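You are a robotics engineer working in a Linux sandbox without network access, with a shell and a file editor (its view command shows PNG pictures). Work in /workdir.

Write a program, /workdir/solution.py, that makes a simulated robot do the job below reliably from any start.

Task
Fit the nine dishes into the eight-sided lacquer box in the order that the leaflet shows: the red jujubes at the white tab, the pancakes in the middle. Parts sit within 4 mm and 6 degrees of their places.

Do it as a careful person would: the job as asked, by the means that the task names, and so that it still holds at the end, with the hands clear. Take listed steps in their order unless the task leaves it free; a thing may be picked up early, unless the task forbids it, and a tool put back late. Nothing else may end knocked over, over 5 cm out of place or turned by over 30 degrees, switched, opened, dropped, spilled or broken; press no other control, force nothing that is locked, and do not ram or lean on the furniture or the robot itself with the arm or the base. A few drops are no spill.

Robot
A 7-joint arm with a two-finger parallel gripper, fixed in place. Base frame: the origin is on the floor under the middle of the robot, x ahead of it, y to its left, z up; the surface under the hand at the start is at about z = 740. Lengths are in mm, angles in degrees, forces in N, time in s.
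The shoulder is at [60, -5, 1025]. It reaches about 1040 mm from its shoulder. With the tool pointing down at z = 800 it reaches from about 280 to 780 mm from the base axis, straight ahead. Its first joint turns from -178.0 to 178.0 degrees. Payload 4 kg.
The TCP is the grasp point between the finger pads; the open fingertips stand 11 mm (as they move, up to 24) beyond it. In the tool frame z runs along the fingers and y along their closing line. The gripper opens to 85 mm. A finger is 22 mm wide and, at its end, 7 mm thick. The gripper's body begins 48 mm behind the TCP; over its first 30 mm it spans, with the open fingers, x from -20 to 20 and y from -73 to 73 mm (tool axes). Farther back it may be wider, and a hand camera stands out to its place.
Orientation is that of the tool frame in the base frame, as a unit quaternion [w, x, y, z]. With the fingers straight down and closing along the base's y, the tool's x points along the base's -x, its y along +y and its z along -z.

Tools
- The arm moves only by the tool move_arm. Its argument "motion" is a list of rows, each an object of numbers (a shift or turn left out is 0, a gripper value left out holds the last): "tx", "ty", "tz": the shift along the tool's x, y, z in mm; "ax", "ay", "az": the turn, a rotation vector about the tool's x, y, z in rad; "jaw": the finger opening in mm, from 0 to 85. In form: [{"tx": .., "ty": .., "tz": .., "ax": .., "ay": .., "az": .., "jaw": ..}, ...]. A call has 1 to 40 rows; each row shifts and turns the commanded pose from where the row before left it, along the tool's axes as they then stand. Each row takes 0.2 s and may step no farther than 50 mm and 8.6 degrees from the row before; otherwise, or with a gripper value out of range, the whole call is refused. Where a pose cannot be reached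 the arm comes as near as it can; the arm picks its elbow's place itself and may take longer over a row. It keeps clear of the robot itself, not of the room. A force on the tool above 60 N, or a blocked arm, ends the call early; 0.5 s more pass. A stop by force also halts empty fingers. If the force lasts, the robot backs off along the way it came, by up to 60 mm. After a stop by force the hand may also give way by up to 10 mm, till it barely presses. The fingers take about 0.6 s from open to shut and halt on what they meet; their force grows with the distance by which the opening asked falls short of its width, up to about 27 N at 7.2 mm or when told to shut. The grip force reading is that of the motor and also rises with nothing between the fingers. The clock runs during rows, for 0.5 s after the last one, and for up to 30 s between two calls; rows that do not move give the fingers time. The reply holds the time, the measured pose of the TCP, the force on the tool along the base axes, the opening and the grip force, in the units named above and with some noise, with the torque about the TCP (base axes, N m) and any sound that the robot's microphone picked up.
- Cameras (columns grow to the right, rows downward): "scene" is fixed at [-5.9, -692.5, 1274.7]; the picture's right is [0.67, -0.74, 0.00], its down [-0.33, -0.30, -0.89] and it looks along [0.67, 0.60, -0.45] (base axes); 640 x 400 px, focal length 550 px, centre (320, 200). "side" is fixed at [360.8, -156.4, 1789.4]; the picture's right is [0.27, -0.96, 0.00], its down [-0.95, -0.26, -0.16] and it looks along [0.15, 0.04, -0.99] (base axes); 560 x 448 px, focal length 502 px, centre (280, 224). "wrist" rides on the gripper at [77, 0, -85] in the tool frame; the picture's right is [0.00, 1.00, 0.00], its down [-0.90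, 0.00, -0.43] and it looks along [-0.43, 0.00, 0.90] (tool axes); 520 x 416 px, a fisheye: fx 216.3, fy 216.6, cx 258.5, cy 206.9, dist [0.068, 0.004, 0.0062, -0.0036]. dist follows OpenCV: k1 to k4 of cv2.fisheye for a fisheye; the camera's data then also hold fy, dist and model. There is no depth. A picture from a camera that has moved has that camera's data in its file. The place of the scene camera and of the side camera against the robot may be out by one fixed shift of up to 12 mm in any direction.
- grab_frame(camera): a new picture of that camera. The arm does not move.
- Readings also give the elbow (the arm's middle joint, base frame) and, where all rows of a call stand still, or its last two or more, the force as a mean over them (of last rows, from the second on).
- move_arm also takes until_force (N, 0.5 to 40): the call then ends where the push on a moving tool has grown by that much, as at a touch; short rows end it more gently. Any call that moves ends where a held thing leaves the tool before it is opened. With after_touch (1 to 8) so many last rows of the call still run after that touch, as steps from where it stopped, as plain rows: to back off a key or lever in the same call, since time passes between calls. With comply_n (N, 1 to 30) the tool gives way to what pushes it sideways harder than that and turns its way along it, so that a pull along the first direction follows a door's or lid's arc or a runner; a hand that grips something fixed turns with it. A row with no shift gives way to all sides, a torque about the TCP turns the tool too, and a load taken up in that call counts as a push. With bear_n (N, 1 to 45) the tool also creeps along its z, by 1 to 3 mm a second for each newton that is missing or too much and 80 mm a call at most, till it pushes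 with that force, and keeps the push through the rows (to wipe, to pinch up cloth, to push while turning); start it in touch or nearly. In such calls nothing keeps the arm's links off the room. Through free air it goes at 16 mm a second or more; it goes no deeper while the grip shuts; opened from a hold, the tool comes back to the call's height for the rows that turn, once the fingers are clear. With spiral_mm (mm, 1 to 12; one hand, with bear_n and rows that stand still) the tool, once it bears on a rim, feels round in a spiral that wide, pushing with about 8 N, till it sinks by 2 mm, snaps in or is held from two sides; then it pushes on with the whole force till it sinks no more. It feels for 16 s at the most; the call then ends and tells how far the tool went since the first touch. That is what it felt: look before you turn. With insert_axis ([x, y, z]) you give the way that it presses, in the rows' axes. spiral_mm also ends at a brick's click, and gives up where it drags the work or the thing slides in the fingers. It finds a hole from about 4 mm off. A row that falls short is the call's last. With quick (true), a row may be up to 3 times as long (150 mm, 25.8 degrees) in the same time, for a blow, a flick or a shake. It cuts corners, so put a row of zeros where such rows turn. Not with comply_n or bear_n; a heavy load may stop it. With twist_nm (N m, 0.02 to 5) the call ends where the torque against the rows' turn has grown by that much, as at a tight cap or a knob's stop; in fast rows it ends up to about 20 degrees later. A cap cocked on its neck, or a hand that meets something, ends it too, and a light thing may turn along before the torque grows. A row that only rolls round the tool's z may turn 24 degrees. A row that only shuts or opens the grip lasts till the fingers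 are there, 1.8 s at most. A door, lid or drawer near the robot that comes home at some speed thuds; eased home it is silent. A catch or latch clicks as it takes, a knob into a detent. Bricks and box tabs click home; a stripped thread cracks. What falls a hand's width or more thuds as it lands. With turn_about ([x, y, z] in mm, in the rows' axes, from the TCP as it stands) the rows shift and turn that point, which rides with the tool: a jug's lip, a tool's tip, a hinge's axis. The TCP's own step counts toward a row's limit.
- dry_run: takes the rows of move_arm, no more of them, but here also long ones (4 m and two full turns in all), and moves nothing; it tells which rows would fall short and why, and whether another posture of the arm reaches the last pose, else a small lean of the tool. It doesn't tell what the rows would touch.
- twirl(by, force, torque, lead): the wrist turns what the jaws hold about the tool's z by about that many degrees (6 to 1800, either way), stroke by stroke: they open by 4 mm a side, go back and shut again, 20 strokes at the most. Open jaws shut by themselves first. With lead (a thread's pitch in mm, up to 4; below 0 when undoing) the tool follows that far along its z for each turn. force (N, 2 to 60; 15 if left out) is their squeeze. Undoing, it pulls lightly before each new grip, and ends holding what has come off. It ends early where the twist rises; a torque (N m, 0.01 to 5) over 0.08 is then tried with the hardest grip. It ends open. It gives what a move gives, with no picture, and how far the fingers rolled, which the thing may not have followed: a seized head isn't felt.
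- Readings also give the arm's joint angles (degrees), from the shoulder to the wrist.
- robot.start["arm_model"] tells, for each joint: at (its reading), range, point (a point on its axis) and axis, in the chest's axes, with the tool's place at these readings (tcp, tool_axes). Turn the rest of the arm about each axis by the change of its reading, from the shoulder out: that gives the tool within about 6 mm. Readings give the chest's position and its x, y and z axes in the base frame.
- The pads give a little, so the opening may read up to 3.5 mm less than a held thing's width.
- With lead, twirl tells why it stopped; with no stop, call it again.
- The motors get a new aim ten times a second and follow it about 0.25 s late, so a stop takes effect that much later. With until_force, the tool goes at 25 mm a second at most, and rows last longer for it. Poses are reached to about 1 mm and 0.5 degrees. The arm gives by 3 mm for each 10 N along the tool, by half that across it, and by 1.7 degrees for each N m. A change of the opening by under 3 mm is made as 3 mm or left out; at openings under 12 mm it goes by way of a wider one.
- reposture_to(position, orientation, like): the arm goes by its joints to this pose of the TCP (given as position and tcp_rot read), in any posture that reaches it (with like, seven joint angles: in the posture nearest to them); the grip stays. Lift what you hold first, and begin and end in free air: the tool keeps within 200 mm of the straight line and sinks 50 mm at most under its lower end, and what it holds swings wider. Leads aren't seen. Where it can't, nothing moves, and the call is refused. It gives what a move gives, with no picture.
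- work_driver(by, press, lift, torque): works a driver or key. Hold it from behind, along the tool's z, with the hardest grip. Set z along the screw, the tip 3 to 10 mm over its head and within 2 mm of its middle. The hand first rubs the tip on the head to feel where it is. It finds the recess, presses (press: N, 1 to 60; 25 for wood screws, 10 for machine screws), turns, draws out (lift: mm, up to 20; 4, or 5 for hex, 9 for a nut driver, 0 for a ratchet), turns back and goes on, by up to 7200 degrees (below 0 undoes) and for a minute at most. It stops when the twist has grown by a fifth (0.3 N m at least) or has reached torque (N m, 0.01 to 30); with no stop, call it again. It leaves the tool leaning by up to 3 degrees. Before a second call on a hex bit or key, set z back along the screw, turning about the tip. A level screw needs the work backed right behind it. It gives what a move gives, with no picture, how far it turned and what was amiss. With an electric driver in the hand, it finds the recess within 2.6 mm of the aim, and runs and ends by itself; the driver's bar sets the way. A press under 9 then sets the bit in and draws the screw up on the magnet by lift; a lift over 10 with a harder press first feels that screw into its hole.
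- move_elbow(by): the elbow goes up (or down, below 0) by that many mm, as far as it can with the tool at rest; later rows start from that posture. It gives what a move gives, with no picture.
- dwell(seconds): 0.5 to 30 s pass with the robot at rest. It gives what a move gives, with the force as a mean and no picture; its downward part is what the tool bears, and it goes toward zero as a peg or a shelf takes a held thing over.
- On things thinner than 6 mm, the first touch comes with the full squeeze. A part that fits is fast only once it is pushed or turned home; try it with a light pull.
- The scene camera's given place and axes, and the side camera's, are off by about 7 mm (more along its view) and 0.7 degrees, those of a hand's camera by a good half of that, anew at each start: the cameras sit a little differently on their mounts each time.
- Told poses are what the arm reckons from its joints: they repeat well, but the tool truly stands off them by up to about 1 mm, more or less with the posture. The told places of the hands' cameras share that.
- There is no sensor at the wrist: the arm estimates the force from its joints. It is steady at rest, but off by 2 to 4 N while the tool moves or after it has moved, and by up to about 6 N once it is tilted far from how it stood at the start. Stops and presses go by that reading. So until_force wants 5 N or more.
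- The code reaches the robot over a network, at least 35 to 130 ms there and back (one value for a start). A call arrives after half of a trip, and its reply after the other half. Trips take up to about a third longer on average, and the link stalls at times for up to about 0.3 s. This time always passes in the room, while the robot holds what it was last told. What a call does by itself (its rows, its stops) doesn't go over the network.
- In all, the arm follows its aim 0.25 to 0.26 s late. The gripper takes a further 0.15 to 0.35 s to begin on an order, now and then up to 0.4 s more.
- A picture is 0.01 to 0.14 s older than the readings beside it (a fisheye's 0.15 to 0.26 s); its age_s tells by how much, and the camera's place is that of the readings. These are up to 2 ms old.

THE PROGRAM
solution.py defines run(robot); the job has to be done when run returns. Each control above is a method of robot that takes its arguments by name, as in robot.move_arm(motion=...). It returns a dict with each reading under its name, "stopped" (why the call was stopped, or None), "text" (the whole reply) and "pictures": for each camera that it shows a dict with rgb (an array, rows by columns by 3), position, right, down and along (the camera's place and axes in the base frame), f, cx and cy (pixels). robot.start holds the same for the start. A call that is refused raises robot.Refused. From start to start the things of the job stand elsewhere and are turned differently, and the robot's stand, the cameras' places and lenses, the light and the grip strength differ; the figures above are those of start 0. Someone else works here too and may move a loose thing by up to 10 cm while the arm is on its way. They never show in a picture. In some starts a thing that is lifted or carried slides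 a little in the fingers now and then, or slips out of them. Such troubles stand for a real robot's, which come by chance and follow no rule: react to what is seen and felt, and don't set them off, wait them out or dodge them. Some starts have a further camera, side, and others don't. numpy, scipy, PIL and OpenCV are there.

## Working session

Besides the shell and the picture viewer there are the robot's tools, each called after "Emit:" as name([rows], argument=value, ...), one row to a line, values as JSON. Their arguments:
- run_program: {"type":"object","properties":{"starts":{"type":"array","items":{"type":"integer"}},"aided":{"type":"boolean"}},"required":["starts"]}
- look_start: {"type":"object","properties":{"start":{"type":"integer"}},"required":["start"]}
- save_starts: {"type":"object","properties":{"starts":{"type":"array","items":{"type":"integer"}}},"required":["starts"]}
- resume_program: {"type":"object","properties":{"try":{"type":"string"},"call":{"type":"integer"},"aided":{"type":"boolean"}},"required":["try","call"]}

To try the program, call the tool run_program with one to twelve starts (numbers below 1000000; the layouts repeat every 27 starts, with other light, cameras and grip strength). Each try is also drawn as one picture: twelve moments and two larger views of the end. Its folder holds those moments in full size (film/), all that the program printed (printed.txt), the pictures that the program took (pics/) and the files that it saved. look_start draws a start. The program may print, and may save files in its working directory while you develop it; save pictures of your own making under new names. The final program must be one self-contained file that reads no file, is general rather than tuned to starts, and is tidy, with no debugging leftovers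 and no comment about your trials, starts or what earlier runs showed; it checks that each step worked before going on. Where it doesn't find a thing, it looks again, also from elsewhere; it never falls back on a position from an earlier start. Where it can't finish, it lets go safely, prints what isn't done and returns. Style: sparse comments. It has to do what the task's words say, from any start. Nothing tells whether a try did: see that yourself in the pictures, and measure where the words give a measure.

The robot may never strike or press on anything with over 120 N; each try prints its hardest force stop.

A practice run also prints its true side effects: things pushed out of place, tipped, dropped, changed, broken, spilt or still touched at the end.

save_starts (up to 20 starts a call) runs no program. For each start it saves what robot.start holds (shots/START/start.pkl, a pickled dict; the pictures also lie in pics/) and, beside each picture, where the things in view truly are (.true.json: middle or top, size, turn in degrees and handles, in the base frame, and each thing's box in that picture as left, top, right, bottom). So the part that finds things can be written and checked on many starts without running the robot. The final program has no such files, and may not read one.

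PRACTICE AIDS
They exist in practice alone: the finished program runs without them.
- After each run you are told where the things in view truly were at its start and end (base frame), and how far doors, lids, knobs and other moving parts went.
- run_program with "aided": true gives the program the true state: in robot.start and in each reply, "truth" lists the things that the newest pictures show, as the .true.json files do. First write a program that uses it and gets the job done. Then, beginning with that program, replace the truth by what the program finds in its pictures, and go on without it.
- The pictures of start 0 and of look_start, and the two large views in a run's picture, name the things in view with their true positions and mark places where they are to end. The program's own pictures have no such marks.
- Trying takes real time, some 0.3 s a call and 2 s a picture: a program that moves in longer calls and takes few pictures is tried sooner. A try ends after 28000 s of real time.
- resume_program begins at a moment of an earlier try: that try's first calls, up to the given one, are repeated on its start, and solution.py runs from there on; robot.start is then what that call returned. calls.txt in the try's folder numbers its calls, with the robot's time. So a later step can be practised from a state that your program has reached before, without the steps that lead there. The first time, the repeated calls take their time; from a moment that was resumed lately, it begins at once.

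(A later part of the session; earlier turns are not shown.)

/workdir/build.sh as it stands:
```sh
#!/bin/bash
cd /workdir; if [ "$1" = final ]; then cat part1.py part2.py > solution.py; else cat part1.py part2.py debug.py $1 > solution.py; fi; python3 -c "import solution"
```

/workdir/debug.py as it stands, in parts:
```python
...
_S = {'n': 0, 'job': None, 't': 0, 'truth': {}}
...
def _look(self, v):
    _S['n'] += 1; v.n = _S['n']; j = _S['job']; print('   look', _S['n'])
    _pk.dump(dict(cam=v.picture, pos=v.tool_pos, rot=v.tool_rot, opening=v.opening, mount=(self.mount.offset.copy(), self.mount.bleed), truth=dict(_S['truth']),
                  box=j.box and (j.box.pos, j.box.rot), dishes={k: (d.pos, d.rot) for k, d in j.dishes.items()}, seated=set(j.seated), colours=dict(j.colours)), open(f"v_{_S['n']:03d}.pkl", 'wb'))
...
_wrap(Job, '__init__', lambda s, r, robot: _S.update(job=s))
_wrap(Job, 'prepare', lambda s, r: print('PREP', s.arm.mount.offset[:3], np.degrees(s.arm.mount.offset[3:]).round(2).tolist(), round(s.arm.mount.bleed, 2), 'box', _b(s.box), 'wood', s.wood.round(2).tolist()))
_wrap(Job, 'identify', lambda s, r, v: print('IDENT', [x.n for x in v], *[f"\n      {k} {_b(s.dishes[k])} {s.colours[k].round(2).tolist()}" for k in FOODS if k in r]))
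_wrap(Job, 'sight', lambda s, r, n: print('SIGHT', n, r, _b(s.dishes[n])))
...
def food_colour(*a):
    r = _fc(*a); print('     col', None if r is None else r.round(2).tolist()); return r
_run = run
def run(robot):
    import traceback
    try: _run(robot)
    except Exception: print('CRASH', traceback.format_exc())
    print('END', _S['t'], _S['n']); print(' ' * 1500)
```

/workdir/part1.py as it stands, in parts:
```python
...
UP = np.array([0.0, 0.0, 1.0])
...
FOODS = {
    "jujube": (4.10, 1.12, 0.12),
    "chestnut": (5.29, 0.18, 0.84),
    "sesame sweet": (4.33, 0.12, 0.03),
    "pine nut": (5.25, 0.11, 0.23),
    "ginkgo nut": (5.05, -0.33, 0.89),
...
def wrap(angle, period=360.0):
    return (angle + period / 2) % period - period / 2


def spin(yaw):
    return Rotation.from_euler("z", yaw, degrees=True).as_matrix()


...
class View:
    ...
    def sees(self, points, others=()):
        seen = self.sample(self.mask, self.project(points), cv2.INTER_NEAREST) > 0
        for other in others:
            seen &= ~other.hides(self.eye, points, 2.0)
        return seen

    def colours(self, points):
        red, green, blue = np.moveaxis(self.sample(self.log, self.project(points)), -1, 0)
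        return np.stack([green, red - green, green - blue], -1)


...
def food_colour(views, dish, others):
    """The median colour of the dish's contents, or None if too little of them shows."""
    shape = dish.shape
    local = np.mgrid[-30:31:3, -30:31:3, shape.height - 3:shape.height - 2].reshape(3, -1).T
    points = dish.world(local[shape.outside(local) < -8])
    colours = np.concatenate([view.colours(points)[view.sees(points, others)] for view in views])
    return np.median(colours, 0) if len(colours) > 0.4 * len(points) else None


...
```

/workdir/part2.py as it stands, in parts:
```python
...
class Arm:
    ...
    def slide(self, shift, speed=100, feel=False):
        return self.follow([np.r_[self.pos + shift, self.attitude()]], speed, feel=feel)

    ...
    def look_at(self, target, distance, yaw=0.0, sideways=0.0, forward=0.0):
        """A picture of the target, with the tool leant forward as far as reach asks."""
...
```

```bash
cd /workdir && wc -l part1.py part2.py && python3 - <<'EOF'
s=open('part1.py').read()
s=s.replace("""    colours = np.concatenate([view.colours(points)[view.sees(points, others)] for view in views])
    return np.median(colours, 0) if len(colours) > 0.4""","""    colours = [colour for view in views for colour in view.colours(points)[view.sees(points, others)]]
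    return np.median(colours, 0) if len(colours) > 0.4""")
open('part1.py','w').write(s)
EOF
./build.sh; cut -c1-260 runs/008_start35/printed.txt | head -60
```

```text
  446 part1.py
  523 part2.py
  969 total
     fit 0.94 [636.3  22.8 737.8] y43.2 t0.4
     fit 0.71 [636.6  22.2 732.7] y-2.3 t1.2
     fit 0.39 [852.5  65.2 739.4] y-0.1 t0.2
     fit 0.11 [551.4 307.9 734. ] y20.3 t0.1
     fit 0.16 [ 524.1 -179.5  741.3] y28.5 t0.1
     fit 0.21 [655.7 283.9 739.2] y15.7 t0.0
   mv t3 [679.7 -10.9 916.  142.3   0.   -0. ] err[ 0.4 -0.6 -0.2 -0.1 -0.  -0.1] F[-0.5 -1.4  1.3] w85.1 j[-15  55 137]  
   look 1
   mv t6 [638.4 -32.2 846.   92.3   0.   -0. ] err[-0.7  0.7  0.   0.2 -0.2  0.3] F[-0.8 -1.   0.5] w85.1 j[-2 73 94]  
   look 2
   mv t8 [600.5 -56.3 865.5  47.3  20.    0.8] err[ 0.4 -0.4 -0.1 -0.1  0.1 -0.1] F[-1.  -1.5 -2.1] w85.1 j[-2 76 72]  
   look 3
   mv t11 [544.1  19.1 847.4   2.3   0.9 -22. ] err[-0.2  0.4 -0.4  0.2  0.3 -0.1] F[-1.5  0.4  0.1] w85.1 j[ 12 120  28]  
   look 4
   mv t13 [595.9  60.1 846.  -42.7   0.   -0. ] err[-0.3 -0.5 -0.1 -0.1 -0.2 -0.2] F[-0.9 -1.8  1.2] w85.1 j[ 38  84 -25]  
   look 5
   mv t16 [632.6 115.4 860.  -87.7 -20.   -0.8] err[ 0.3 -0.   0.2  0.   0.1  0.4] F[-1.4  0.   2.8] w85.1 j[ 58  66 -85]  
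   look 6
     fit 0.94 [637.2  25.6 737.2] y42.8 t0.1
     fit 0.28 [841.  157.6 734.1] y16.5 t0.3
     fit 0.20 [886.9 116.3 736.4] y34.1 t0.3
     fit 0.15 [ 541.3 -181.5  739.9] y16.8 t0.1
     fit 0.12 [639.9  83.2 743.2] y12.1 t0.0
     fit 0.22 [851.  116.1 741.1] y33.5 t0.1
  cal 0.97
   mv t19 [ 583.4 -260.6  960.   -26.5    0.    -0. ] err[-1.3  0.1  0.5 -0.1 -0.1 -0.2] F[-0.2 -1.4  0.9] w85.1 j[36 63 16]  
   look 7
   mv t21 [ 571.9 -113.4  960.   -12.5    0.    -0. ] err[ 0.7  0.2 -0.7  0.3  0.2  0.1] F[-1.   1.3 -0.3] w85.1 j[34 78 16]  
   look 8
   mv t24 [560.  157.9 960.   17.5   0.   -0. ] err[ 1.1 -0.3 -0.8 -0.4 -0.2 -0.3] F[ 0.1 -1.2 -0.5] w85.1 j[24 78 11]  
   look 9
   mv t26 [558.6 305.5 960.   31.5   0.   -0. ] err[-1.1  0.4  0.1  0.1 -0.1  0.2] F[-2.  -1.  -0.2] w85.1 j[20 62  9]  
   look 10
  found 6 s [(0.96, 'W', 676, 240, 744), (0.93, 'W', 502, -165, 743), (0.93, 'W', 665, -333, 744), (0.91, 'W', 540, 249, 744), (0.9, 'W', 684, 356, 742), (0.9, 'W', 505, -335, 745), (0.85, 'W', 548, 365, 742), (0.81, 'D', 583, -249, 743)]
     col [5.099999904632568, 0.25999999046325684, 1.1100000143051147]
     col [5.039999961853027, 0.14000000059604645, 0.27000001072883606]
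     col [4.119999885559082, 0.44999998807907104, 0.4699999988079071]
     col [4.329999923706055, 0.09000000357627869, 0.05000000074505806]
     col [4.909999847412109, -0.3499999940395355, 0.949999988079071]
     col [4.800000190734863, 0.6499999761581421, 0.9200000166893005]
     col [4.849999904632568, 0.49000000953674316, -0.14000000059604645]
     col [5.409999847412109, 0.07000000029802322, 0.10000000149011612]
IDENT [7, 8, 9, 10] 
      chestnut [675.8 239.8 744.1] y-128.7 t0.7 [5.099999904632568, 0.25999999046325684, 1.1100000143051147] 
      sesame sweet [540.3 249.4 743.5] y-13.9 t0.5 [4.329999923706055, 0.09000000357627869, 0.05000000074505806] 
      pine nut [ 501.8 -164.5  743. ] y70.6 t0.4 [5.039999961853027, 0.14000000059604645, 0.27000001072883606] 
      ginkgo nut [683.9 355.8 742.5] y-73.8 t0.3 [4.909999847412109, -0.3499999940395355, 0.949999988079071] 
      persimmon [ 505.2 -335.3  745.4] y-98.9 t0.4 [4.800000190734863, 0.6499999761581421, 0.9200000166893005] 
      walnut [ 664.8 -333.2  744.3] y-73.8 t0.6 [4.119999885559082, 0.44999998807907104, 0.4699999988079071] 
      rice puff [547.9 365.1 741.7] y76.1 t0.2 [4.849999904632568, 0.49000000953674316, -0.14000000059604645] 
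      pancake [ 583.3 -249.4  742.6] y11.2 t0.6 [5.409999847412109, 0.07000000029802322, 0.10000000149011612]
   mv t35 [ 485.8 -260.8  960.   -31.5    0.    -0. ] err[ 1.8 -1.3 -0.5 -0.1  0.2  0.2] F[-0.6 -1.1  1.5] w85.1 j[40 83 19]  
   look 11
   mv t37 [ 472.7 -114.9  960.   -15.6    0.    -0. ] err[-1.5 -0.1 -0.1  0.3 -0.1 -0.2] F[-1.  -1.3  0.6] w85.1 j[36 98 15]  
   look 12
   mv t40 [461.1 150.7 960.   20.6   0.   -0. ] err[ 1.   0.7 -0.7  0.1  0.   0. ] F[ 0.8 -1.1 -0.1] w85.1 j[24 98 10]  
   look 13
   mv t42 [461.3 297.1 960.   36.5   0.   -0. ] err[ 0.5 -0.   1.1 -0.2 -0.1  0.1] F[ 0.1 -1.5  0.4] w85.1 j[17 83  8]  
   look 14
  found 6 s [(0.97, 'W', 666, -333, 743), (0.97, 'W', 676, 238, 744), (0.95, 'W', 683, 355, 743), (0.93, 'W', 540, 248, 743), (0.86, 'W', 548, 363, 742), (0.83, 'D', 583, -249, 745), (0.82, 'W', 505, -336, 746), (0.77, 'W', 662, -164, 744), (0.75, 'W', 503, -1
```

Emit:
run_program(starts=[35])

```text
start 35: the program ran to its end; ended at 336 s after 224 calls; force stops 0; side effects: none; picture: runs/009_start35/film.png
truly, at the start (base frame, mm): eight-sided lacquer box middle [630.0, 26.0, 753.0], turned -92.0 degrees; jujube dish middle [661.0, -161.0, 760.0], turned -168.0 degrees; chestnut dish middle [675.0, 242.0, 760.0], turned -128.0 degrees; sesame sweet dish middle [539.0, 249.0, 760.0], turned -13.0 degrees; pine nut dish middle [501.0, -165.0, 760.0], turned 72.0 degrees; ginkgo nut dish middle [681.0, 357.0, 760.0], turned -73.0 degrees; persimmon dish middle [506.0, -335.0, 760.0], turned -98.0 degrees; walnut dish middle [666.0, -331.0, 760.0], turned -73.0 degrees; rice puff dish middle [546.0, 365.0, 760.0], turned 77.0 degrees; pancake dish middle [584.0, -248.0, 767.0], turned -78.0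 degrees; cream feast tray middle [610.0, 303.0, 746.0], turned -93.0 degrees; platter leaflet middle [873.0, 119.0, 873.0], turned -89.0 degrees
truly, at the end (base frame, mm): eight-sided lacquer box middle [630.0, 26.0, 753.0], turned -92.0 degrees; jujube dish middle [579.0, 28.0, 768.0], turned -92.0 degrees; chestnut dish middle [596.0, -15.0, 768.0], turned -47.0 degrees; sesame sweet dish middle [636.0, -34.0, 768.0], turned -2.0 degrees; pine nut dish middle [679.0, -18.0, 768.0], turned 43.0 degrees; ginkgo nut dish middle [698.0, 24.0, 768.0], turned 88.0 degrees; persimmon dish middle [682.0, 65.0, 768.0], turned 133.0 degrees; walnut dish middle [642.0, 84.0, 768.0], turned 178.0 degrees; rice puff dish middle [599.0, 69.0, 768.0], turned -137.0 degrees; pancake dish middle [639.0, 24.0, 775.0], turned -47.0 degrees; cream feast tray middle [610.0, 303.0, 746.0], turned -93.0 degrees; platter leaflet middle [873.0, 119.0, 873.0], turned -89.0 degrees; grey feast tray middle [584.0, -248.0, 746.0], turned -88.0 degrees
99865889549]
LIES sesame sweet True
     seek 0.61 d [ 1.  -0.2  0.4] 0.8 tilt 0.0
     col [5.309999942779541, 0.07999999821186066, 0.10999999940395355]
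LIES pancake True
     seek 0.72 d [-0.3  0.2  0. ] 0.2 tilt 0.0
     col [4.659999847412109, 0.5, -0.12999999523162842]
LIES rice puff True
     seek 0.60 d [ 0.3 -0.9  0.2] 0.3 tilt 0.0
     col [4.809999942779541, -0.3499999940395355, 0.9700000286102295]
LIES ginkgo nut True
     seek 0.75 d [-1.4 -0.4 -0.8] -0.1 tilt 0.0
     col [4.03000020980835, 0.4300000071525574, 0.4099999964237213]
LIES walnut True
     seek 0.57 d [ 1.2 -0.7  0. ] 0.3 tilt 0.0
     col [4.889999866485596, 0.27000001072883606, 1.100000023841858]
LIES chestnut True
     seek 0.74 d [-1.2  1.2  0.2] 1.1 tilt 0.0
     col [4.53000020980835, 0.6800000071525574, 0.75]
LIES persimmon True
INSPECT 9
   mv t336 [582.7  86.2 920.    9.3   0.2   0.4] err[ 0.2 -0.9 -0.1  0.   0.   0. ] F[-2.  -0.7  0.8] w85.1 j[21 80 11]  
All nine dishes are in the box.
END 335.5 61
```

```bash
cd /workdir && sed -i 's/r.round(2).tolist()); return r/r.astype(float).round(2).tolist()); return r/; s/s.colours\[k\].round(2)/s.colours[k].astype(float).round(2)/; s/s.wood.round(2)/s.wood.astype(float).round(2)/' debug.py && python3 - <<'EOF'
s=open('debug.py').read()
s=s.replace("    print('END', _S['t'], _S['n']); print(' ' * 1500)","""    T = _S['truth']
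    if T:
        if _S['job'].box is not None:
            _S['job'].arm.look_at(_S['job'].box.top, 150); _S['job'].arm.slide(UP)
        t = T['eight-sided lacquer box']; R = spin(t['yaw']); c = np.array(t['centre']) + R @ [0, 8, 0]; E = []
        for k, n in enumerate(FOODS):
            d = T[n + ' dish']; Q = R @ spin(45 * k); p = c + Q @ [0, -59 * (k < 8), 15 if k < 8 else 22]
            E.append((np.linalg.norm(d['centre'] - p), abs(wrap(d['yaw'] - t['yaw'] - 45 * k, 360 if k < 8 else 45)), d['tilt']))
        E = np.array(E); print('RESULT', 'OK' if E[:, 0].max() < 3.5 and E[:, 1:].max() < 5 else 'FAIL', E.max(0), E[:, 0])
    print('END', _S['t'], _S['n']); print(' ' * 1700, '.')""")
s=s.replace("    _S['n'] += 1; v.n","    _S['n'] += 1; v.n")
open('debug.py','w').write(s)
EOF
ls runs/009_start35 | head; grep -v "col \[" runs/009_start35/printed.txt | sed -n '/^PREP/,$p' | cut -c1-200 | head -64; grep -v "col \[" runs/009_start35/printed.txt | sed -n '/plan walnut/,$p' | cut -c1-200 | head -36
```

```text
calls.txt
film
film.png
pics
printed.txt
solution.py
v_001.pkl
v_002.pkl
v_003.pkl
v_004.pkl
PREP [-0.5  2.1 -1.5] [-0.06, 0.3, -0.2] 0.36 box [639.1  25.3 740. ] y-91.8 t0.0 wood [4.900000095367432, 0.25, 0.3400000035762787]
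  plan jujube room 9.0 [ 662.1 -161.8  780.9] [11.4 -0.6  0.1] tw 26 open 73.9999999999992
   mv t54 [648.3 -92.4 870.1  11.4  -0.6   0.1] err[ 0.8  0.  -0.4  0.2 -0.2  0.2] F[-0.2 -0.4  1.8] w74.0 j[23 68 32]  
   look 15
   mv t55 [ 662.2 -161.1  845.9   11.4   -0.6    0.1] err[ 0.4  0.7 -0.7  0.1  0.1 -0.1] F[-0.3 -1.4  0.1] w74.0 j[23 62 38]  
   look 16
     seek 0.79 d [ 0.6 -0.5 -0.6] -0.3 tilt 0.8
     fit 0.75 [ 661.4 -161.8  743.4] y-168.9 t0.9
     fit 0.83 [ 661.4 -161.9  743.6] y-168.8 t0.8
     fit 0.77 [ 661.5 -162.1  743.4] y-168.6 t0.0
     fit 0.84 [ 661.5 -162.2  743.4] y-168.4 t0.0
SIGHT jujube True [ 661.5 -162.2  743.4] y-168.4 t0.0
  plan jujube room 9.0 [ 661.5 -162.2  780.3] [11.6  0.   0. ] tw 27 open 73.9999999999992
   mv t57 [ 661.5 -162.2  808.3   11.6    0.     0. ] err[-0.7 -0.1  0.1 -0.1  0.1  0.1] F[-0.8 -0.9  1.5] w74.0 j[22 63 39]  
   mv t59 [ 661.5 -162.2  780.3   11.6    0.     0. ] err[ 0.4  0.3 -0.2 -0.1  0.1  0.1] F[-1.4 -1.   1.8] w74.0 j[21 64 39] feel 
   jaws 0 55.9 28.4
   mv t62 [ 661.9 -161.9  804.3   11.5    0.1    0. ] err[ 0.3 -0.4  0.   0.  -0.   0.1] F[-0.2 -1.5 -0.1] w55.9 j[21 63 39]  
   look 17
     fit 0.88 [ 661.6 -162.7  768.4] y-168.5 t0.5
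HOLD jujube True [-0.6  0.4 35.9] 0.4 at [ 661.6 -162.7  768.4] y-168.5 t0.5
CAN jujube True
   mv t66 [579.2  27.5 833.9  88.2   0.4   0. ] err[-0.5  0.5 -0.5 -0.1 -0.1 -0.2] F[ 0.  -1.6  0.4] w55.9 j[ 2 89 87]  
   look 18
     fit 0.76 [579.4  26.7 797.1] y-91.9 t0.5
HOLD jujube True [-1.4  0.6 36.3] 0.8 at [579.4  26.7 797.1] y-91.9 t0.5
     fit 0.89 [639.7  25.4 740.1] y-91.9 t0.0
BOX True [639.7  25.4 740. ] y-91.9 t0.0
   mv t67 [575.7  28.4 834.3  88.1   0.8   0. ] err[ 0.3 -0.5  0.1 -0.1 -0.3  0.2] F[-1.5 -1.3 -0.5] w55.9 j[ 2 89 87] feel 
   mv t69 [575.7  28.4 809.3  88.1   0.8   0. ] err[ 0.1 -0.3 -0.1 -0.1  0.1 -0.1] F[-1.4 -1.8  0.7] w55.9 j[ 1 90 88] feel 
   mv t70 [580.9  28.3 809.3  88.1   0.8   0. ] err[-0.2  0.2  0.   0.4  0.2 -0.1] F[ 0.4 -1.7  0.2] w55.9 j[ 1 89 88] feel 
   mv t71 [580.9  28.3 793.3  88.1   0.8   0. ] err[-0.1  0.2 -0.7 -0.1  0.2 -0.1] F[-0.7 -2.  -0.2] w55.9 j[ 3 90 89] feel 
   mv t72 [579.7  28.3 791.3  88.1   0.8   0. ] err[-0.2 -0.   0.5 -0.1 -0.2  0.1] F[-0.7 -2.   0. ] w55.9 j[ 3 90 88] feel 
   mv t74 [579.7  28.3 781.3  88.1   0.8   0. ] err[ 0.2  0.5  7.  -0.1 -0.2  0.3] F[-0.8 -1.4  0.4] w55.9 j[ 3 90 88] feel stopped in row 6: the force on the tool changed by as much as was aske
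   jaws 64 64.0 0.0
   mv t77 [579.8  27.9 838.3  88.1   0.9  -0.1] err[-0.  -0.3  0.   0.   0.   0. ] F[-1.1 -0.5  0.1] w64.0 j[ 2 88 88]  
   mv t78 [579.8  27.6 873.3  88.1   0.9  -0.1] err[-0.2 -0.3  0.   0.   0.   0. ] F[-1.3 -1.2 -0.2] w64.0 j[ 2 86 88]  
   look 19
     fit 0.71 [639.2  25.5 740.2] y-92.0 t0.0
BOX True [639.2  25.5 740. ] y-92.0 t0.0
     seek 0.50 d [-2.5 -0.2  0. ] -1.5 tilt 0.0
LIES jujube True
  plan chestnut room 9.0 [676.1 241.1 780.5] [51.9 -0.2 -0.2] tw 30 open 73.9999999999992
   mv t81 [620.7 284.6 870.1  51.9  -0.2  -0.2] err[-0.5  1.1 -0.7 -0.1 -0.3 -0. ] F[-0.2 -2.   0. ] w74.0 j[12 58 30]  
   look 20
   mv t83 [675.8 241.3 845.5  51.9  -0.2  -0.2] err[ 0.6 -0.2  0.1  0.1  0.2  0.2] F[-0.1 -1.6  0.9] w74.0 j[11 48 35]  
   look 21
     seek 0.89 d [0.7 0.1 0.5] 0.1 tilt 1.3
     fit 0.82 [675.8 240.4 744.1] y-128.1 t1.3
     fit 0.97 [675.9 240.4 744.1] y-128.1 t1.2
     fit 0.87 [676.  240.9 744.2] y-128.1 t0.0
     fit 0.96 [676.  240.8 744.2] y-128.2 t0.0
SIGHT chestnut True [676.  240.8 744.2] y-128.2 t0.0
  plan chestnut room 9.0 [676.  240.8 781. ] [51.8 -0.   0. ] tw 30 open 73.9999999999992
   mv t84 [676.  240.8 809.   51.8  -0.    0. ] err[-0.  -0.4 -0.5  0.2  0.  -0. ] F[-0.7 -0.1  0.7] w74.0 j[11 50 36]  
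   mv t86 [676.  240.8 781.   51.8  -0.    0. ] err[-0.   0.3 -0.5 -0.3 -0.   0.1] F[-0.4 -1.3 -0.7] w74.0 j[12 51 36] feel 
   jaws 0 55.9 28.9
   mv t90 [676.  241.2 805.   51.4   0.   -0. ] err[ 0.5  0.   0.3 -0.   0.   0. ] F[-1.7 -1.1 -0.6] w55.9 j[12 50 36]  
   look 22
     fit 0.91 [676.3 240.3 768.8] y-128.6 t0.4
HOLD chestnut True [-0.8  0.5 36.5] 0.4 at [676.3 240.3 768.8] y-128.6 t0.4
CAN chestnut True
   mv t94 [595.  -15.  834.5 133.    0.3   0.3] err[ 0.2 -0.1 -0.8  0.1  0.1  0.1] F[ 0.1 -2.  -1. ] w55.9 j[-10  84 129]  
   look 23
     fit 0.77 [595.6 -14.2 798. ] y-46.9 t0.5
  plan walnut room 9.0 [ 666.5 -331.5  781.5] [106.4  -0.1   0.3] tw 135 open 73.9999999999992
   mv t242 [ 599.8 -351.1  871.9  106.4   -0.1    0.3] err[ 2.   0.1  0.4  0.3 -0.1 -0. ] F[-1.2 -1.   0.2] w74.0 j[ -3  51 138]  
   look 45
   mv t244 [ 666.9 -331.4  846.5  106.4   -0.1    0.3] err[-0.3 -0.  -0.1  0.3 -0.1  0.1] F[-1.5 -1.8  1.1] w74.0 j[ -3  33 134]  
   look 46
     seek 0.92 d [ 0.2 -0.2  0.2] -0.1 tilt 0.6
     fit 0.89 [ 666.  -331.8  744.8] y-73.7 t0.6
     fit 0.97 [ 666.3 -332.   745. ] y-73.8 t0.6
     fit 0.93 [ 666.4 -331.9  744.7] y-73.7 t0.0
     fit 0.97 [ 666.6 -332.   744.7] y-73.7 t0.0
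SIGHT walnut True [ 666.6 -332.   744.7] y-73.7 t0.0
  plan walnut room 9.0 [ 666.6 -332.   781.6] [106.3  -0.    0. ] tw 135 open 73.9999999999992
   mv t245 [ 666.6 -332.   809.6  106.3   -0.     0. ] err[ 0.6  0.1  0.2 -0.   0.1  0.1] F[-0.6 -1.4  0.6] w74.0 j[ -3  37 134]  
   mv t247 [ 666.6 -332.   781.6  106.3   -0.     0. ] err[ 0.2 -0.8 -0.1 -0.   0.1 -0.1] F[-1.6 -0.9 -0.8] w74.0 j[ -3  38 134] feel 
   mv t248 [ 666.6 -332.   781.6  106.3   -0.     0. ] err[-0.4  0.  -0.2 -0.   0.1 -0.1] F[-0.2 -0.6  0.3] w74.0 j[ -3  39 134]  
   jaws 0 55.9 28.7
   mv t252 [ 666.2 -331.9  805.4  106.3    0.    -0. ] err[-0.1  0.2  0.5  0.   0.   0. ] F[-1.3 -0.2 -0.6] w55.9 j[ -3  37 134]  
   look 47
     fit 0.94 [ 666.8 -332.   768.8] y-73.8 t0.7
HOLD walnut True [-0.4  0.6 37.1] 0.7 at [ 666.8 -332.   768.8] y-73.8 t0.7
CAN walnut True
   mv t258 [641.   84.7 835.1  -1.8   0.   -0.7] err[ 1.4  0.6 -1.3 -0.1  0.1 -0.3] F[-0.6 -1.2 -0.1] w55.9 j[26 74  5]  
   look 48
     fit 0.78 [642.5  84.8 797.6] y178.0 t0.2
HOLD walnut True [-0.5  0.6 36.2] 0.7 at [642.5  84.8 797.6] y178.0 t0.2
     fit 0.66 [639.7  24.4 740.6] y-92.1 t0.0
BOX True [639.7  24.4 740. ] y-92.1 t0.0
   mv t260 [642.1  88.4 834.2  -2.1   0.   -0.7] err[-1.3 -0.1 -0.2  0.2 -0.4  0.2] F[-1.5 -0.1 -0.3] w55.9 j[26 73  5] feel 
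   mv t262 [642.1  88.4 809.2  -2.1   0.   -0.7] err[ 0.5 -0.2 -0.  -0.3  0.1 -0.1] F[-0.2 -1.6  1.9] w55.9 j[26 74  5] feel 
   mv t262 [641.9  83.2 809.2  -2.1   0.   -0.7] err[ 0.5 -0.7 -0.2  0.2  0.2  0.1] F[-3.6 -1.5 -0.1] w55.9 j[25 74  6] feel 
   mv t264 [641.9  83.2 793.2  -2.1   0.   -0.7] err[-0.6  0.7  1.   0.2  0.2 -0. ] F[ 0.  -0.9  0. ] w55.9 j[25 75  6] feel 
   mv t265 [642.   84.4 791.2  -2.1   0.   -0.7] err[-0.1 -0.5  0.2 -0.3 -0.3 -0. ] F[-4.  -1.8  0.2] w55.9 j[25 75  6] feel 
   mv t267 [642.   84.4 781.2  -2.1   0.   -0.7] err[ 0.5 -0.8  7.9 -0.3 -0.   0.2] F[-2.9 -3.6  0.5] w55.9 j[25 75  6] feel stopped in row 5: the force on the tool changed by as much as was aske
   jaws 64 64.0 0.1
   mv t270 [642.1  84.8 838.8  -2.1  -0.   -0.8] err[-0.4 -0.1  0.4 -0.   0.1 -0. ] F[-0.9 -0.3  2. ] w64.0 j[26 73  5]  
   mv t271 [641.7  84.7 874.2  -2.1   0.1  -0.8] err[ 0.  -0.2  0.4  0.  -0.1  0. ] F[-0.5 -0.4  0.4] w64.0 j[26 71  4]  
```

```bash
cd /workdir; ls; cat build.sh; cat part1.py
```

```text
aided1.py
build.sh
debug.py
dev.py
dims.py
dims2.py
dims3.py
geo.py
mont.py
mounts.pkl
part1.py
part2.py
pics
runs
shots
solution.py
start0
t1.py
t2.py
t3.py
t4.py
t5.py
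t6.py
v
#!/bin/bash
cd /workdir; if [ "$1" = final ]; then cat part1.py part2.py > solution.py; else cat part1.py part2.py debug.py $1 > solution.py; fi; python3 -c "import solution"
"""Fits the nine dishes into the eight-sided lacquer box, guided by the wrist camera."""
import cv2
import numpy as np
from scipy.ndimage import maximum_filter
from scipy.optimize import linear_sum_assignment
from scipy.spatial.transform import Rotation

UP = np.array([0.0, 0.0, 1.0])
SHOULDER = np.array([60.0, 0.0, 1025.0])
WRIST = 309.5
CAMERA = np.array([77.0, 0.0, -85.0])
TABLE, TRAY, TRAY_RIM = 740.0, 744.0, 753.0
FOOT = 1.0
BOX_FLOOR = 12.0
RING = 59.5
HEADROOM = 14.0

# In the leaflet's order: anticlockwise from the white tab, the pancakes last.
# Colours are log(green), log(red / green) and log(green / blue).
FOODS = {
    "jujube": (4.10, 1.12, 0.12),
    "chestnut": (5.29, 0.18, 0.84),
    "sesame sweet": (4.33, 0.12, 0.03),
    "pine nut": (5.25, 0.11, 0.23),
    "ginkgo nut": (5.05, -0.33, 0.89),
    "persimmon": (4.95, 0.52, 0.73),
    "walnut": (4.26, 0.46, 0.46),
    "rice puff": (5.05, 0.38, -0.14),
    "pancake": (5.44, 0.03, 0.05),
}
WOOD = np.array([5.03, 0.23, 0.32])


def unit(v):
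    return v / (np.linalg.norm(v, axis=-1, keepdims=True) + 1e-12)


def dot(a, b):
    return (a * b).sum(-1)


def wrap(angle, period=360.0):
    return (angle + period / 2) % period - period / 2


def spin(yaw):
    return Rotation.from_euler("z", yaw, degrees=True).as_matrix()


def octagon(apothem):
    angles = np.radians(np.arange(8) * 45 - 112.5)
    return np.c_[np.cos(angles), np.sin(angles)] * apothem / np.cos(np.pi / 8)


def finger_reach(opening):
    """How far the fingertips stand beyond the TCP."""
    return np.sqrt(57.15 ** 2 - (opening / 2 - 5.3) ** 2) - 32.6


# Kinds of edge, each with the mix of (red, green, lacquer) that rises across it.
TOP, BASE, CORNER, LIP, BRINK, FLOOR = range(6)
CUES = np.array([(0, 0.8, -0.8)] * 3 + [(0, 0, -1.5)] + [(1, 0, 0)] * 2, np.float32)


class Shape:
    """An open-topped convex prism, with sample points along its edges."""

    def __init__(self, outline, height, wall, period, step, floor=None):
        self.outline, self.height, self.wall, self.period = np.array(outline, float), height, wall, period
        count = len(self.outline)
        along = unit(np.roll(self.outline, -1, 0) - self.outline)
        self.normals = np.c_[along[:, 1], -along[:, 0], np.zeros(count)]
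        self.offsets = dot(self.normals[:, :2], self.outline)
        self.radius = np.linalg.norm(self.outline, axis=1).max()
        before = np.roll(self.normals, 1, 0)
        outer = np.c_[self.outline, np.zeros(count)]
        inner = outer - wall * (before + self.normals) / (1 + dot(before, self.normals))[:, None]
        rows = []

        def edge(a, b, face, other, kind):
            for t in np.linspace(0.12, 0.88, max(2, int(np.linalg.norm(b - a) / step))):
                rows.append(np.r_[a + t * (b - a), unit(b - a), face, other, kind])

        for i, normal in enumerate(self.normals):
            side = [i, (i + 1) % count]
            edge(*outer[side] + height * UP, UP, normal, TOP)
            edge(*outer[side] + FOOT * UP, -UP, normal, BASE)
            edge(outer[i], outer[i] + height * UP, before[i], normal, CORNER)
            edge(*inner[side] + height * UP, UP, -normal, BRINK if floor else LIP)
            if floor:
                edge(*inner[side] + floor * UP, UP, -normal, FLOOR)
        rows = np.array(rows)
        self.points, self.tangents, self.faces, self.others = np.split(rows[:, :12], 4, axis=1)
        self.kinds = rows[:, 12].astype(int)

    def outside(self, points):
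        """Distance of local points beyond the outline, negative inside."""
        return (points @ self.normals.T - self.offsets).max(-1)


WEDGE = Shape([(-35.3, -28), (35.3, -28), (12.1, 28), (-12.1, 28)], 32, 3.0, 360, 4)
DRUM = Shape(octagon(29.5), 46, 2.8, 45, 4)
BOX = Shape(octagon(95.5), 26, 8.2, 45, 6, floor=BOX_FLOOR)


class Body:
    """A shape at a pose; pos is the middle of its underside."""

    def __init__(self, shape, pos, rot):
        self.shape, self.pos, self.rot = shape, np.array(pos, float), np.array(rot, float)

    def copy(self):
        return Body(self.shape, self.pos, self.rot)

    def world(self, local):
        return np.asarray(local) @ self.rot.T + self.pos

    def local(self, points):
        return (np.asarray(points) - self.pos) @ self.rot

    @property
    def top(self):
        return self.world(self.shape.height * UP)

    @property
    def yaw(self):
        return np.degrees(np.arctan2(self.rot[1, 0] - self.rot[0, 1], self.rot[0, 0] + self.rot[1, 1]))

    @property
    def tilt(self):
        return np.degrees(np.arccos(np.clip(self.rot[2, 2], -1, 1)))

    def shift(self, step, pivot):
        turn = Rotation.from_rotvec(step[3:]).as_matrix()
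        self.pos, self.rot = pivot + turn @ (self.pos - pivot) + step[:3], turn @ self.rot

    def hides(self, eye, points, margin):
        shape = self.shape
        start, ends = self.local(eye), self.local(points)
        normals = np.r_[shape.normals, [UP, -UP]]
        room = np.r_[shape.offsets + margin, shape.height + margin, margin] - normals @ start
        rate = (ends - start) @ normals.T
        cut = room / np.where(np.abs(rate) < 1e-9, 1e-9, rate)
        enter = np.where(rate < 0, cut, 0).max(1)
        leave = np.where(rate >= 0, cut, 1).min(1)
        hidden = enter < np.minimum(leave, 1)
        if shape is BOX:
            mouth = start + (ends - start) * cut[:, [-2]]
            hollow = (shape.outside(mouth) < -shape.wall - margin) & (shape.outside(ends) < 1 - shape.wall)
            hidden &= ~hollow
        return hidden


def gap(a, b):
    return np.linalg.norm((a.top - b.top)[:2])


class Mount:
    """How the camera sits off its told place, and how far blur pulls outlines inward."""

    def __init__(self):
        self.offset = np.zeros(6)
        self.bleed = 0.3


class View:
    def __init__(self, picture, tool_pos, tool_rot, opening, mount):
        self.picture, self.mount = picture, mount
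        self.tool_pos, self.tool_rot, self.opening = tool_pos, tool_rot, opening
        self.rgb = picture["rgb"].astype(np.float32)
        self.log = np.log(cv2.GaussianBlur(self.rgb, (0, 0), 0.7) + 6)
        red, green, blue = cv2.split(self.rgb)
        self.cues = cv2.merge([red, green, red - green - abs(green - blue)])
        self.cues /= np.sqrt(cv2.GaussianBlur(self.rgb.mean(2), (0, 0), 12) + 20)[..., None]
        smooth = cv2.GaussianBlur(self.cues, (0, 0), 0.7)
        self.slopes = [cv2.Sobel(smooth, cv2.CV_32F, *d) / 8 for d in ((1, 0), (0, 1))]
        self.update()

    def update(self):
        told = np.array([self.picture[k] for k in ("right", "down", "along")], float).T
        self.eye = np.array(self.picture["position"], float) + told @ self.mount.offset[:3]
        self.rot = told @ Rotation.from_rotvec(self.mount.offset[3:]).as_matrix()
        self.mask = self.clear_pixels()

    def project(self, points):
        lens = self.picture
        ray = (np.asarray(points) - self.eye) @ self.rot
        off = np.hypot(ray[..., 0], ray[..., 1]) + 1e-9
        angle = np.minimum(np.arctan2(off, ray[..., 2]), 1.5)
        scale = angle * np.polyval([*lens["dist"][::-1], 1], angle ** 2) / off
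        return ray[..., :2] * scale[..., None] * (lens["f"], lens["fy"]) + (lens["cx"], lens["cy"])

    def clear_pixels(self):
        """The part of the picture that lies within the lens and is not covered by the hand."""
        rows, cols = self.rgb.shape[:2]
        mask = np.zeros((rows, cols), np.uint8)
        cv2.circle(mask, (cols // 2, rows // 2), cols // 2 - 12, 1, -1)
        mask[:4] = mask[-4:] = 0
        half, tip = self.opening / 2, finger_reach(self.opening)
        parts = [[(x, y, z) for x in (-30, 30) for y in (-40, 40) for z in (-68, -110)]]
        for side in (-1, 1):
            pad = [(11, half, tip), (11, half + 8, tip), (11, half, tip - 38), (11, half + 15, tip - 38)]
            link = [(15, half + 4, tip - 38), (15, half + 30, tip - 42), (20, 4, -80), (20, 80, -75)]
            parts += [[(s * x, side * y, z) for x, y, z in part for s in (-1, 1)] for part in (pad, link)]
        for part in parts:
            corners = np.array(part) @ self.tool_rot.T + self.tool_pos
            pixels = self.project(np.r_[corners, ((corners[:, None] + corners) / 2).reshape(-1, 3)])
            cv2.fillConvexPoly(mask, cv2.convexHull(pixels.round().astype(np.int32)), 0)
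        return cv2.erode(mask, np.ones((5, 5), np.uint8))

    def sample(self, image, pixels, order=cv2.INTER_LINEAR):
        grid = pixels.reshape(len(pixels), -1, 2).astype(np.float32)
        return cv2.remap(image, grid, None, order).reshape(pixels.shape[:-1] + image.shape[2:])

    def sees(self, points, others=()):
        seen = self.sample(self.mask, self.project(points), cv2.INTER_NEAREST) > 0
        for other in others:
            seen &= ~other.hides(self.eye, points, 2.0)
        return seen

    def colours(self, points):
        red, green, blue = np.moveaxis(self.sample(self.log, self.project(points)), -1, 0)
        return np.stack([green, red - green, green - blue], -1)


def outline(view, body, others):
    """The body's visible edge points: their kinds, pixels, normals and pixels per mm of shift."""
    shape = body.shape
    rays = body.local(view.eye) - shape.points
    front, side = dot(unit(rays), shape.faces), dot(unit(rays), shape.others)
    kinds = shape.kinds
    keep = np.select([kinds == LIP, kinds == FLOOR], [front > 0.3, side > 0.12], front * side < 0)
    keep &= (kinds != CORNER) | (np.minimum(abs(front), abs(side)) > 0.04)
    across = np.cross(shape.tangents, rays)
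    across *= np.sign(dot(across, shape.faces * (kinds < LIP)[:, None] + shape.others))[:, None]
    points, kinds = body.world(shape.points[keep]), shape.kinds[keep]
    if len(points):
        seen = view.sees(points, others)
        points, kinds, across = points[seen], kinds[seen], across[keep][seen] @ body.rot.T
    if not len(points):
        return None
    pixels = view.project(points)
    jacobian = (view.project(points[:, None] + 0.1 * np.eye(3)) - pixels[:, None]) / 0.1
    tangent = unit(np.einsum("nij,ni->nj", jacobian, shape.tangents[keep][seen] @ body.rot.T))
    normal = np.c_[-tangent[:, 1], tangent[:, 0]]
    normal *= np.sign(dot(normal, np.einsum("nij,ni->nj", jacobian, across)))[:, None]
    return points, kinds, pixels, normal, jacobian


def measure(view, body, others, reach):
    """Looks for the body's edges within reach (pixels) of where they should be."""
    found = outline(view, body, others)
    if found is None:
        return None
    points, kinds, pixels, normal, jacobian = found
    slope = np.einsum("nij,nj->ni", jacobian, normal)
    steps = np.arange(-np.ceil(reach) - 1.5, np.ceil(reach) + 1.6, 0.5)
    line = pixels[:, None] + steps[:, None] * normal[:, None]
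    aside = np.c_[-normal[:, 1], normal[:, 0]][:, None]
    profile = sum(view.sample(view.cues, line + k * aside, cv2.INTER_CUBIC) for k in (-1, 0, 1)) / 3
    strength = dot(profile[:, 3:] - profile[:, :-3], CUES[kinds, None])
    steps = (steps[3:] + steps[:-3]) / 2
    middle = strength[:, 1:-1]
    peaks = (middle >= strength[:, :-2]) & (middle > strength[:, 2:])
    best = (middle * peaks * np.exp(-(steps[1:-1] / reach) ** 2)).argmax(1)
    rows = np.arange(len(points))
    low, peak, high = (strength[rows, best + k] for k in range(3))
    miss = steps[best + 1] + 0.25 * (low - high) / np.minimum(low - 2 * peak + high, -1e-6)
    weight = np.clip((peak - 0.4) / 1.6, 0, 1) * peaks[rows, best]
    return points, kinds, slope, np.where(weight > 0, miss + view.mount.bleed * (kinds != LIP), 0), weight


def fit(views, group, others, spread, reaches=(5, 3, 2, 1.5, 1.5), axes=np.eye(3)):
    """Moves a rigid group of bodies onto its edges in the views.

    spread: how far it may be off along the axes (mm) and about them (degrees).
    Returns the share of its edge points that then match.
    """
    prior = 1 / (np.array(spread) * np.r_[1, 1, 1, [np.pi / 180] * 3]) ** 2
    moved, share = np.zeros(6), 0.0
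    for reach in reaches:
        pivot = group[0].top
        found = [measure(view, body, [b for b in [*group, *others] if b is not body], reach)
                 for view in views for body in group]
        found = [f for f in found if f]
        if not found:
            return 0.0
        points, kinds, slope, miss, weight = (np.concatenate(column) for column in zip(*found))
        worth = np.where(kinds == LIP, 0.5, 1.0)
        jacobian = np.c_[slope @ axes, np.cross(points - pivot, slope) @ axes]
        step = solve(jacobian, miss, weight * worth, prior, moved, reach)
        for body in group:
            body.shift(np.r_[axes @ step[:3], axes @ step[3:]], pivot)
        moved += step
        share = (abs(miss - jacobian @ step) < 1) * np.minimum(3 * weight, 1) @ worth / max(worth.sum(), 20)
    return share


def solve(jacobian, miss, weight, prior, moved, reach):
    """A robust least-squares step."""
    step = np.zeros(len(prior))
    for scale in (reach, reach / 2, reach / 3, reach / 3):
        trust = weight / (1 + ((miss - jacobian @ step) / scale) ** 2)
        weighted = jacobian.T * trust
        step = np.linalg.solve(weighted @ jacobian + np.diag(prior), weighted @ miss - prior * moved)
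    return step


def calibrate(views, bodies, mount, reaches=(10, 7, 5, 3, 2, 1.5, 1.5)):
    """Finds the camera's true seat from views of the box, on the table, and of any dishes."""
    count = 7 + 4 * len(bodies)
    spreads = [(10, 10, 0.01 if body.shape is BOX else 3, 0.2) for body in bodies]
    prior = 1 / np.r_[[4.0] * 3, [0.012] * 3, 0.3, np.ravel(spreads)] ** 2
    moved = np.zeros(count)
    for reach in reaches:
        blocks = []
        for view in views:
            for k, body in enumerate(bodies):
                found = measure(view, body, [b for b in bodies if b is not body], reach)
                if found:
                    points, kinds, slope, miss, weight = found
                    jacobian = np.zeros((len(points), count))
                    jacobian[:, :6] = -np.c_[slope @ view.rot, np.cross(points - view.eye, slope) @ view.rot]
                    jacobian[:, 6] = -1.0 * (reach < 3) * (kinds != LIP)
                    jacobian[:, 7 + 4 * k:11 + 4 * k] = np.c_[slope, np.cross(points - body.pos, slope)[:, 2]]
                    blocks.append((jacobian, miss, weight * ((kinds < LIP) | (reach < 3))))
        jacobian, miss, weight = (np.concatenate(column) for column in zip(*blocks))
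        step = solve(jacobian, miss, weight, prior, moved, reach)
        moved += step
        mount.offset += step[:6]
        mount.bleed += step[6]
        for body, change in zip(bodies, step[7:].reshape(-1, 4)):
            body.shift(np.r_[change[:3], 0, 0, change[3]], body.pos)
        for view in views:
            view.update()
    return np.mean((abs(miss - jacobian @ step) < 1) & (weight > 0))


def candidates(view, shape, top, centre, half, count):
    """Upright poses whose rim, at the height top, agrees best with the picture's edges."""
    cell = 4.0 if shape is BOX else 2.0
    axis = np.arange(-half, half, cell)
    grid = np.stack([*np.meshgrid(axis + centre[0], axis + centre[1]), np.full((len(axis),) * 2, top)], -1)
    pixels = view.project(grid)
    seen = view.sample(view.mask, pixels, cv2.INTER_NEAREST).astype(np.float32)
    plan = view.sample(view.log, pixels)
    gx, gy = (cv2.Sobel(plan, cv2.CV_32F, *d) / 8 for d in ((1, 0), (0, 1)))
    energy = cv2.GaussianBlur((gx * gx + gy * gy).sum(2), (0, 0), 0.8) + 0.02
    maps = [cv2.GaussianBlur(m.sum(2), (0, 0), 0.8) * seen / energy for m in (gx * gx - gy * gy, 2 * gx * gy)]
    size = int(shape.radius / cell) + 2
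    rim = shape.kinds == TOP
    yaws = np.arange(0, shape.period, 5.0)
    scores = []
    for yaw in yaws:
        points, normals = shape.points[rim] @ spin(yaw).T, shape.others[rim] @ spin(yaw).T
        cols, rows = np.round((points - normals)[:, :2] / cell + size).astype(int).T
        total = 0
        for image, wave in zip(maps, (np.cos, np.sin)):
            kernel = np.zeros((2 * size + 1,) * 2, np.float32)
            np.add.at(kernel, (rows, cols), wave(2 * np.arctan2(normals[:, 1], normals[:, 0])) / rim.sum())
            total = total + cv2.filter2D(image, -1, kernel)
        scores.append(total)
    scores = np.array(scores)
    peaks = np.argwhere((scores == maximum_filter(scores, (7, 7, 7), mode="wrap")) & (scores > 0.2))
    peaks = peaks[np.argsort(-scores[tuple(peaks.T)])[:count]]
    return [Body(shape, grid[row, col] - shape.height * UP, spin(yaws[k])) for k, row, col in peaks]


def agreement(views, body, others, shifts):
    """For each shift of the body, how well the pictures' gradients follow its edges."""
    total, count = np.zeros(len(shifts)), 0.0
    for view in views:
        found = outline(view, body, others)
        if found:
            _, kinds, pixels, normal, jacobian = found
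            shifted = pixels + np.einsum("si,nij->snj", shifts, jacobian)
            gx, gy = (dot(view.sample(slope, shifted), CUES[kinds]) for slope in view.slopes)
            across, along = gx * normal[:, 0] + gy * normal[:, 1], gy * normal[:, 0] - gx * normal[:, 1]
            total += ((np.maximum(across, 0) - abs(along)) / (np.hypot(gx, gy) + 0.7)).sum(1)
            count += len(kinds)
    return total / max(count, 20)


def seek(views, body, others, half, turn, spread):
    """The best pose within half (mm) and turn (degrees) of the body's, with its share of matching edges."""
    axis = np.arange(-half, half + 1, 2.0)
    shifts = np.stack(np.meshgrid(axis, axis, 0.0), -1).reshape(-1, 3)
    turn = min(turn, body.shape.period / 2)
    trials, scores = [], []
    for yaw in np.linspace(-turn, turn, 2 * int(np.ceil(turn / 7.5)) + 1):
        trial = Body(body.shape, body.pos, spin(yaw) @ body.rot)
        score = agreement(views, trial, others, shifts)
        trial.pos += shifts[score.argmax()]
        trials.append(trial)
        scores.append(score.max())
    best = np.argsort(scores)[::-1][:3]
    return max(((fit(views, [trials[k]], others, spread, (3, 2, 1.5, 1.5)), trials[k]) for k in best),
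               key=lambda result: result[0])


def food_colour(views, dish, others):
    """The median colour of the dish's contents, or None if too little of them shows."""
    shape = dish.shape
    local = np.mgrid[-30:31:3, -30:31:3, shape.height - 3:shape.height - 2].reshape(3, -1).T
    points = dish.world(local[shape.outside(local) < -8])
    colours = [colour for view in views for colour in view.colours(points)[view.sees(points, others)]]
    return np.median(colours, 0) if len(colours) > 0.4 * len(points) else None


def facing(views, body):
    """The views that show the body from not too flat an angle."""
    return [view for view in views if unit(view.eye - body.top)[2] > 0.6 and view.sees(body.top[None])[0]]


def find_dishes(views, known):
    """The dishes in the views besides the known bodies, each with its share of matching edges."""
    found = []
    for view in views:
        for shape, count in ((WEDGE, 14), (DRUM, 3)):
            tried = []
            for guess in candidates(view, shape, TRAY + shape.height, view.eye, 260, count):
                sure = [dish for share, dish in found if share > 0.8] + [b for b in known if b.shape is not BOX]
                if any(gap(guess, b) < 25 for b in sure) or any(gap(guess, b) < 9 for b in tried):
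                    continue
                tried.append(guess)
                share, dish = seek(facing(views, guess), guess, known, 10, 180, (4, 4, 4, 1, 1, 6))
                if share > 0.55:
                    found.append((share, dish))
    kept = []
    for share, dish in sorted(found, key=lambda item: -item[0]):
        if all(gap(dish, other) > 35 for _, other in kept):
            kept.append((share, dish))
    return kept


def face_tab(views, box):
    """Turns the box's frame so that its -y side carries the white tab; False if none stands out."""
    local = np.array([(x, -104, 16) for x in (-11, 0, 11, -30, 30)], float)
    scores = []
    for k in range(8):
        points = box.world(local @ spin(45 * k).T)
        blues = [view.sample(view.log, view.project(points))[:, 2] for view in views
                 if view.sees(points).all() and not box.hides(view.eye, points, 0).any()]
        scores.append(np.median([b[:3].min() - b[3:].max() for b in blues]) if blues else 0)
    box.rot = spin(45 * np.argmax(scores)) @ box.rot
    return max(scores) > 0.15
```

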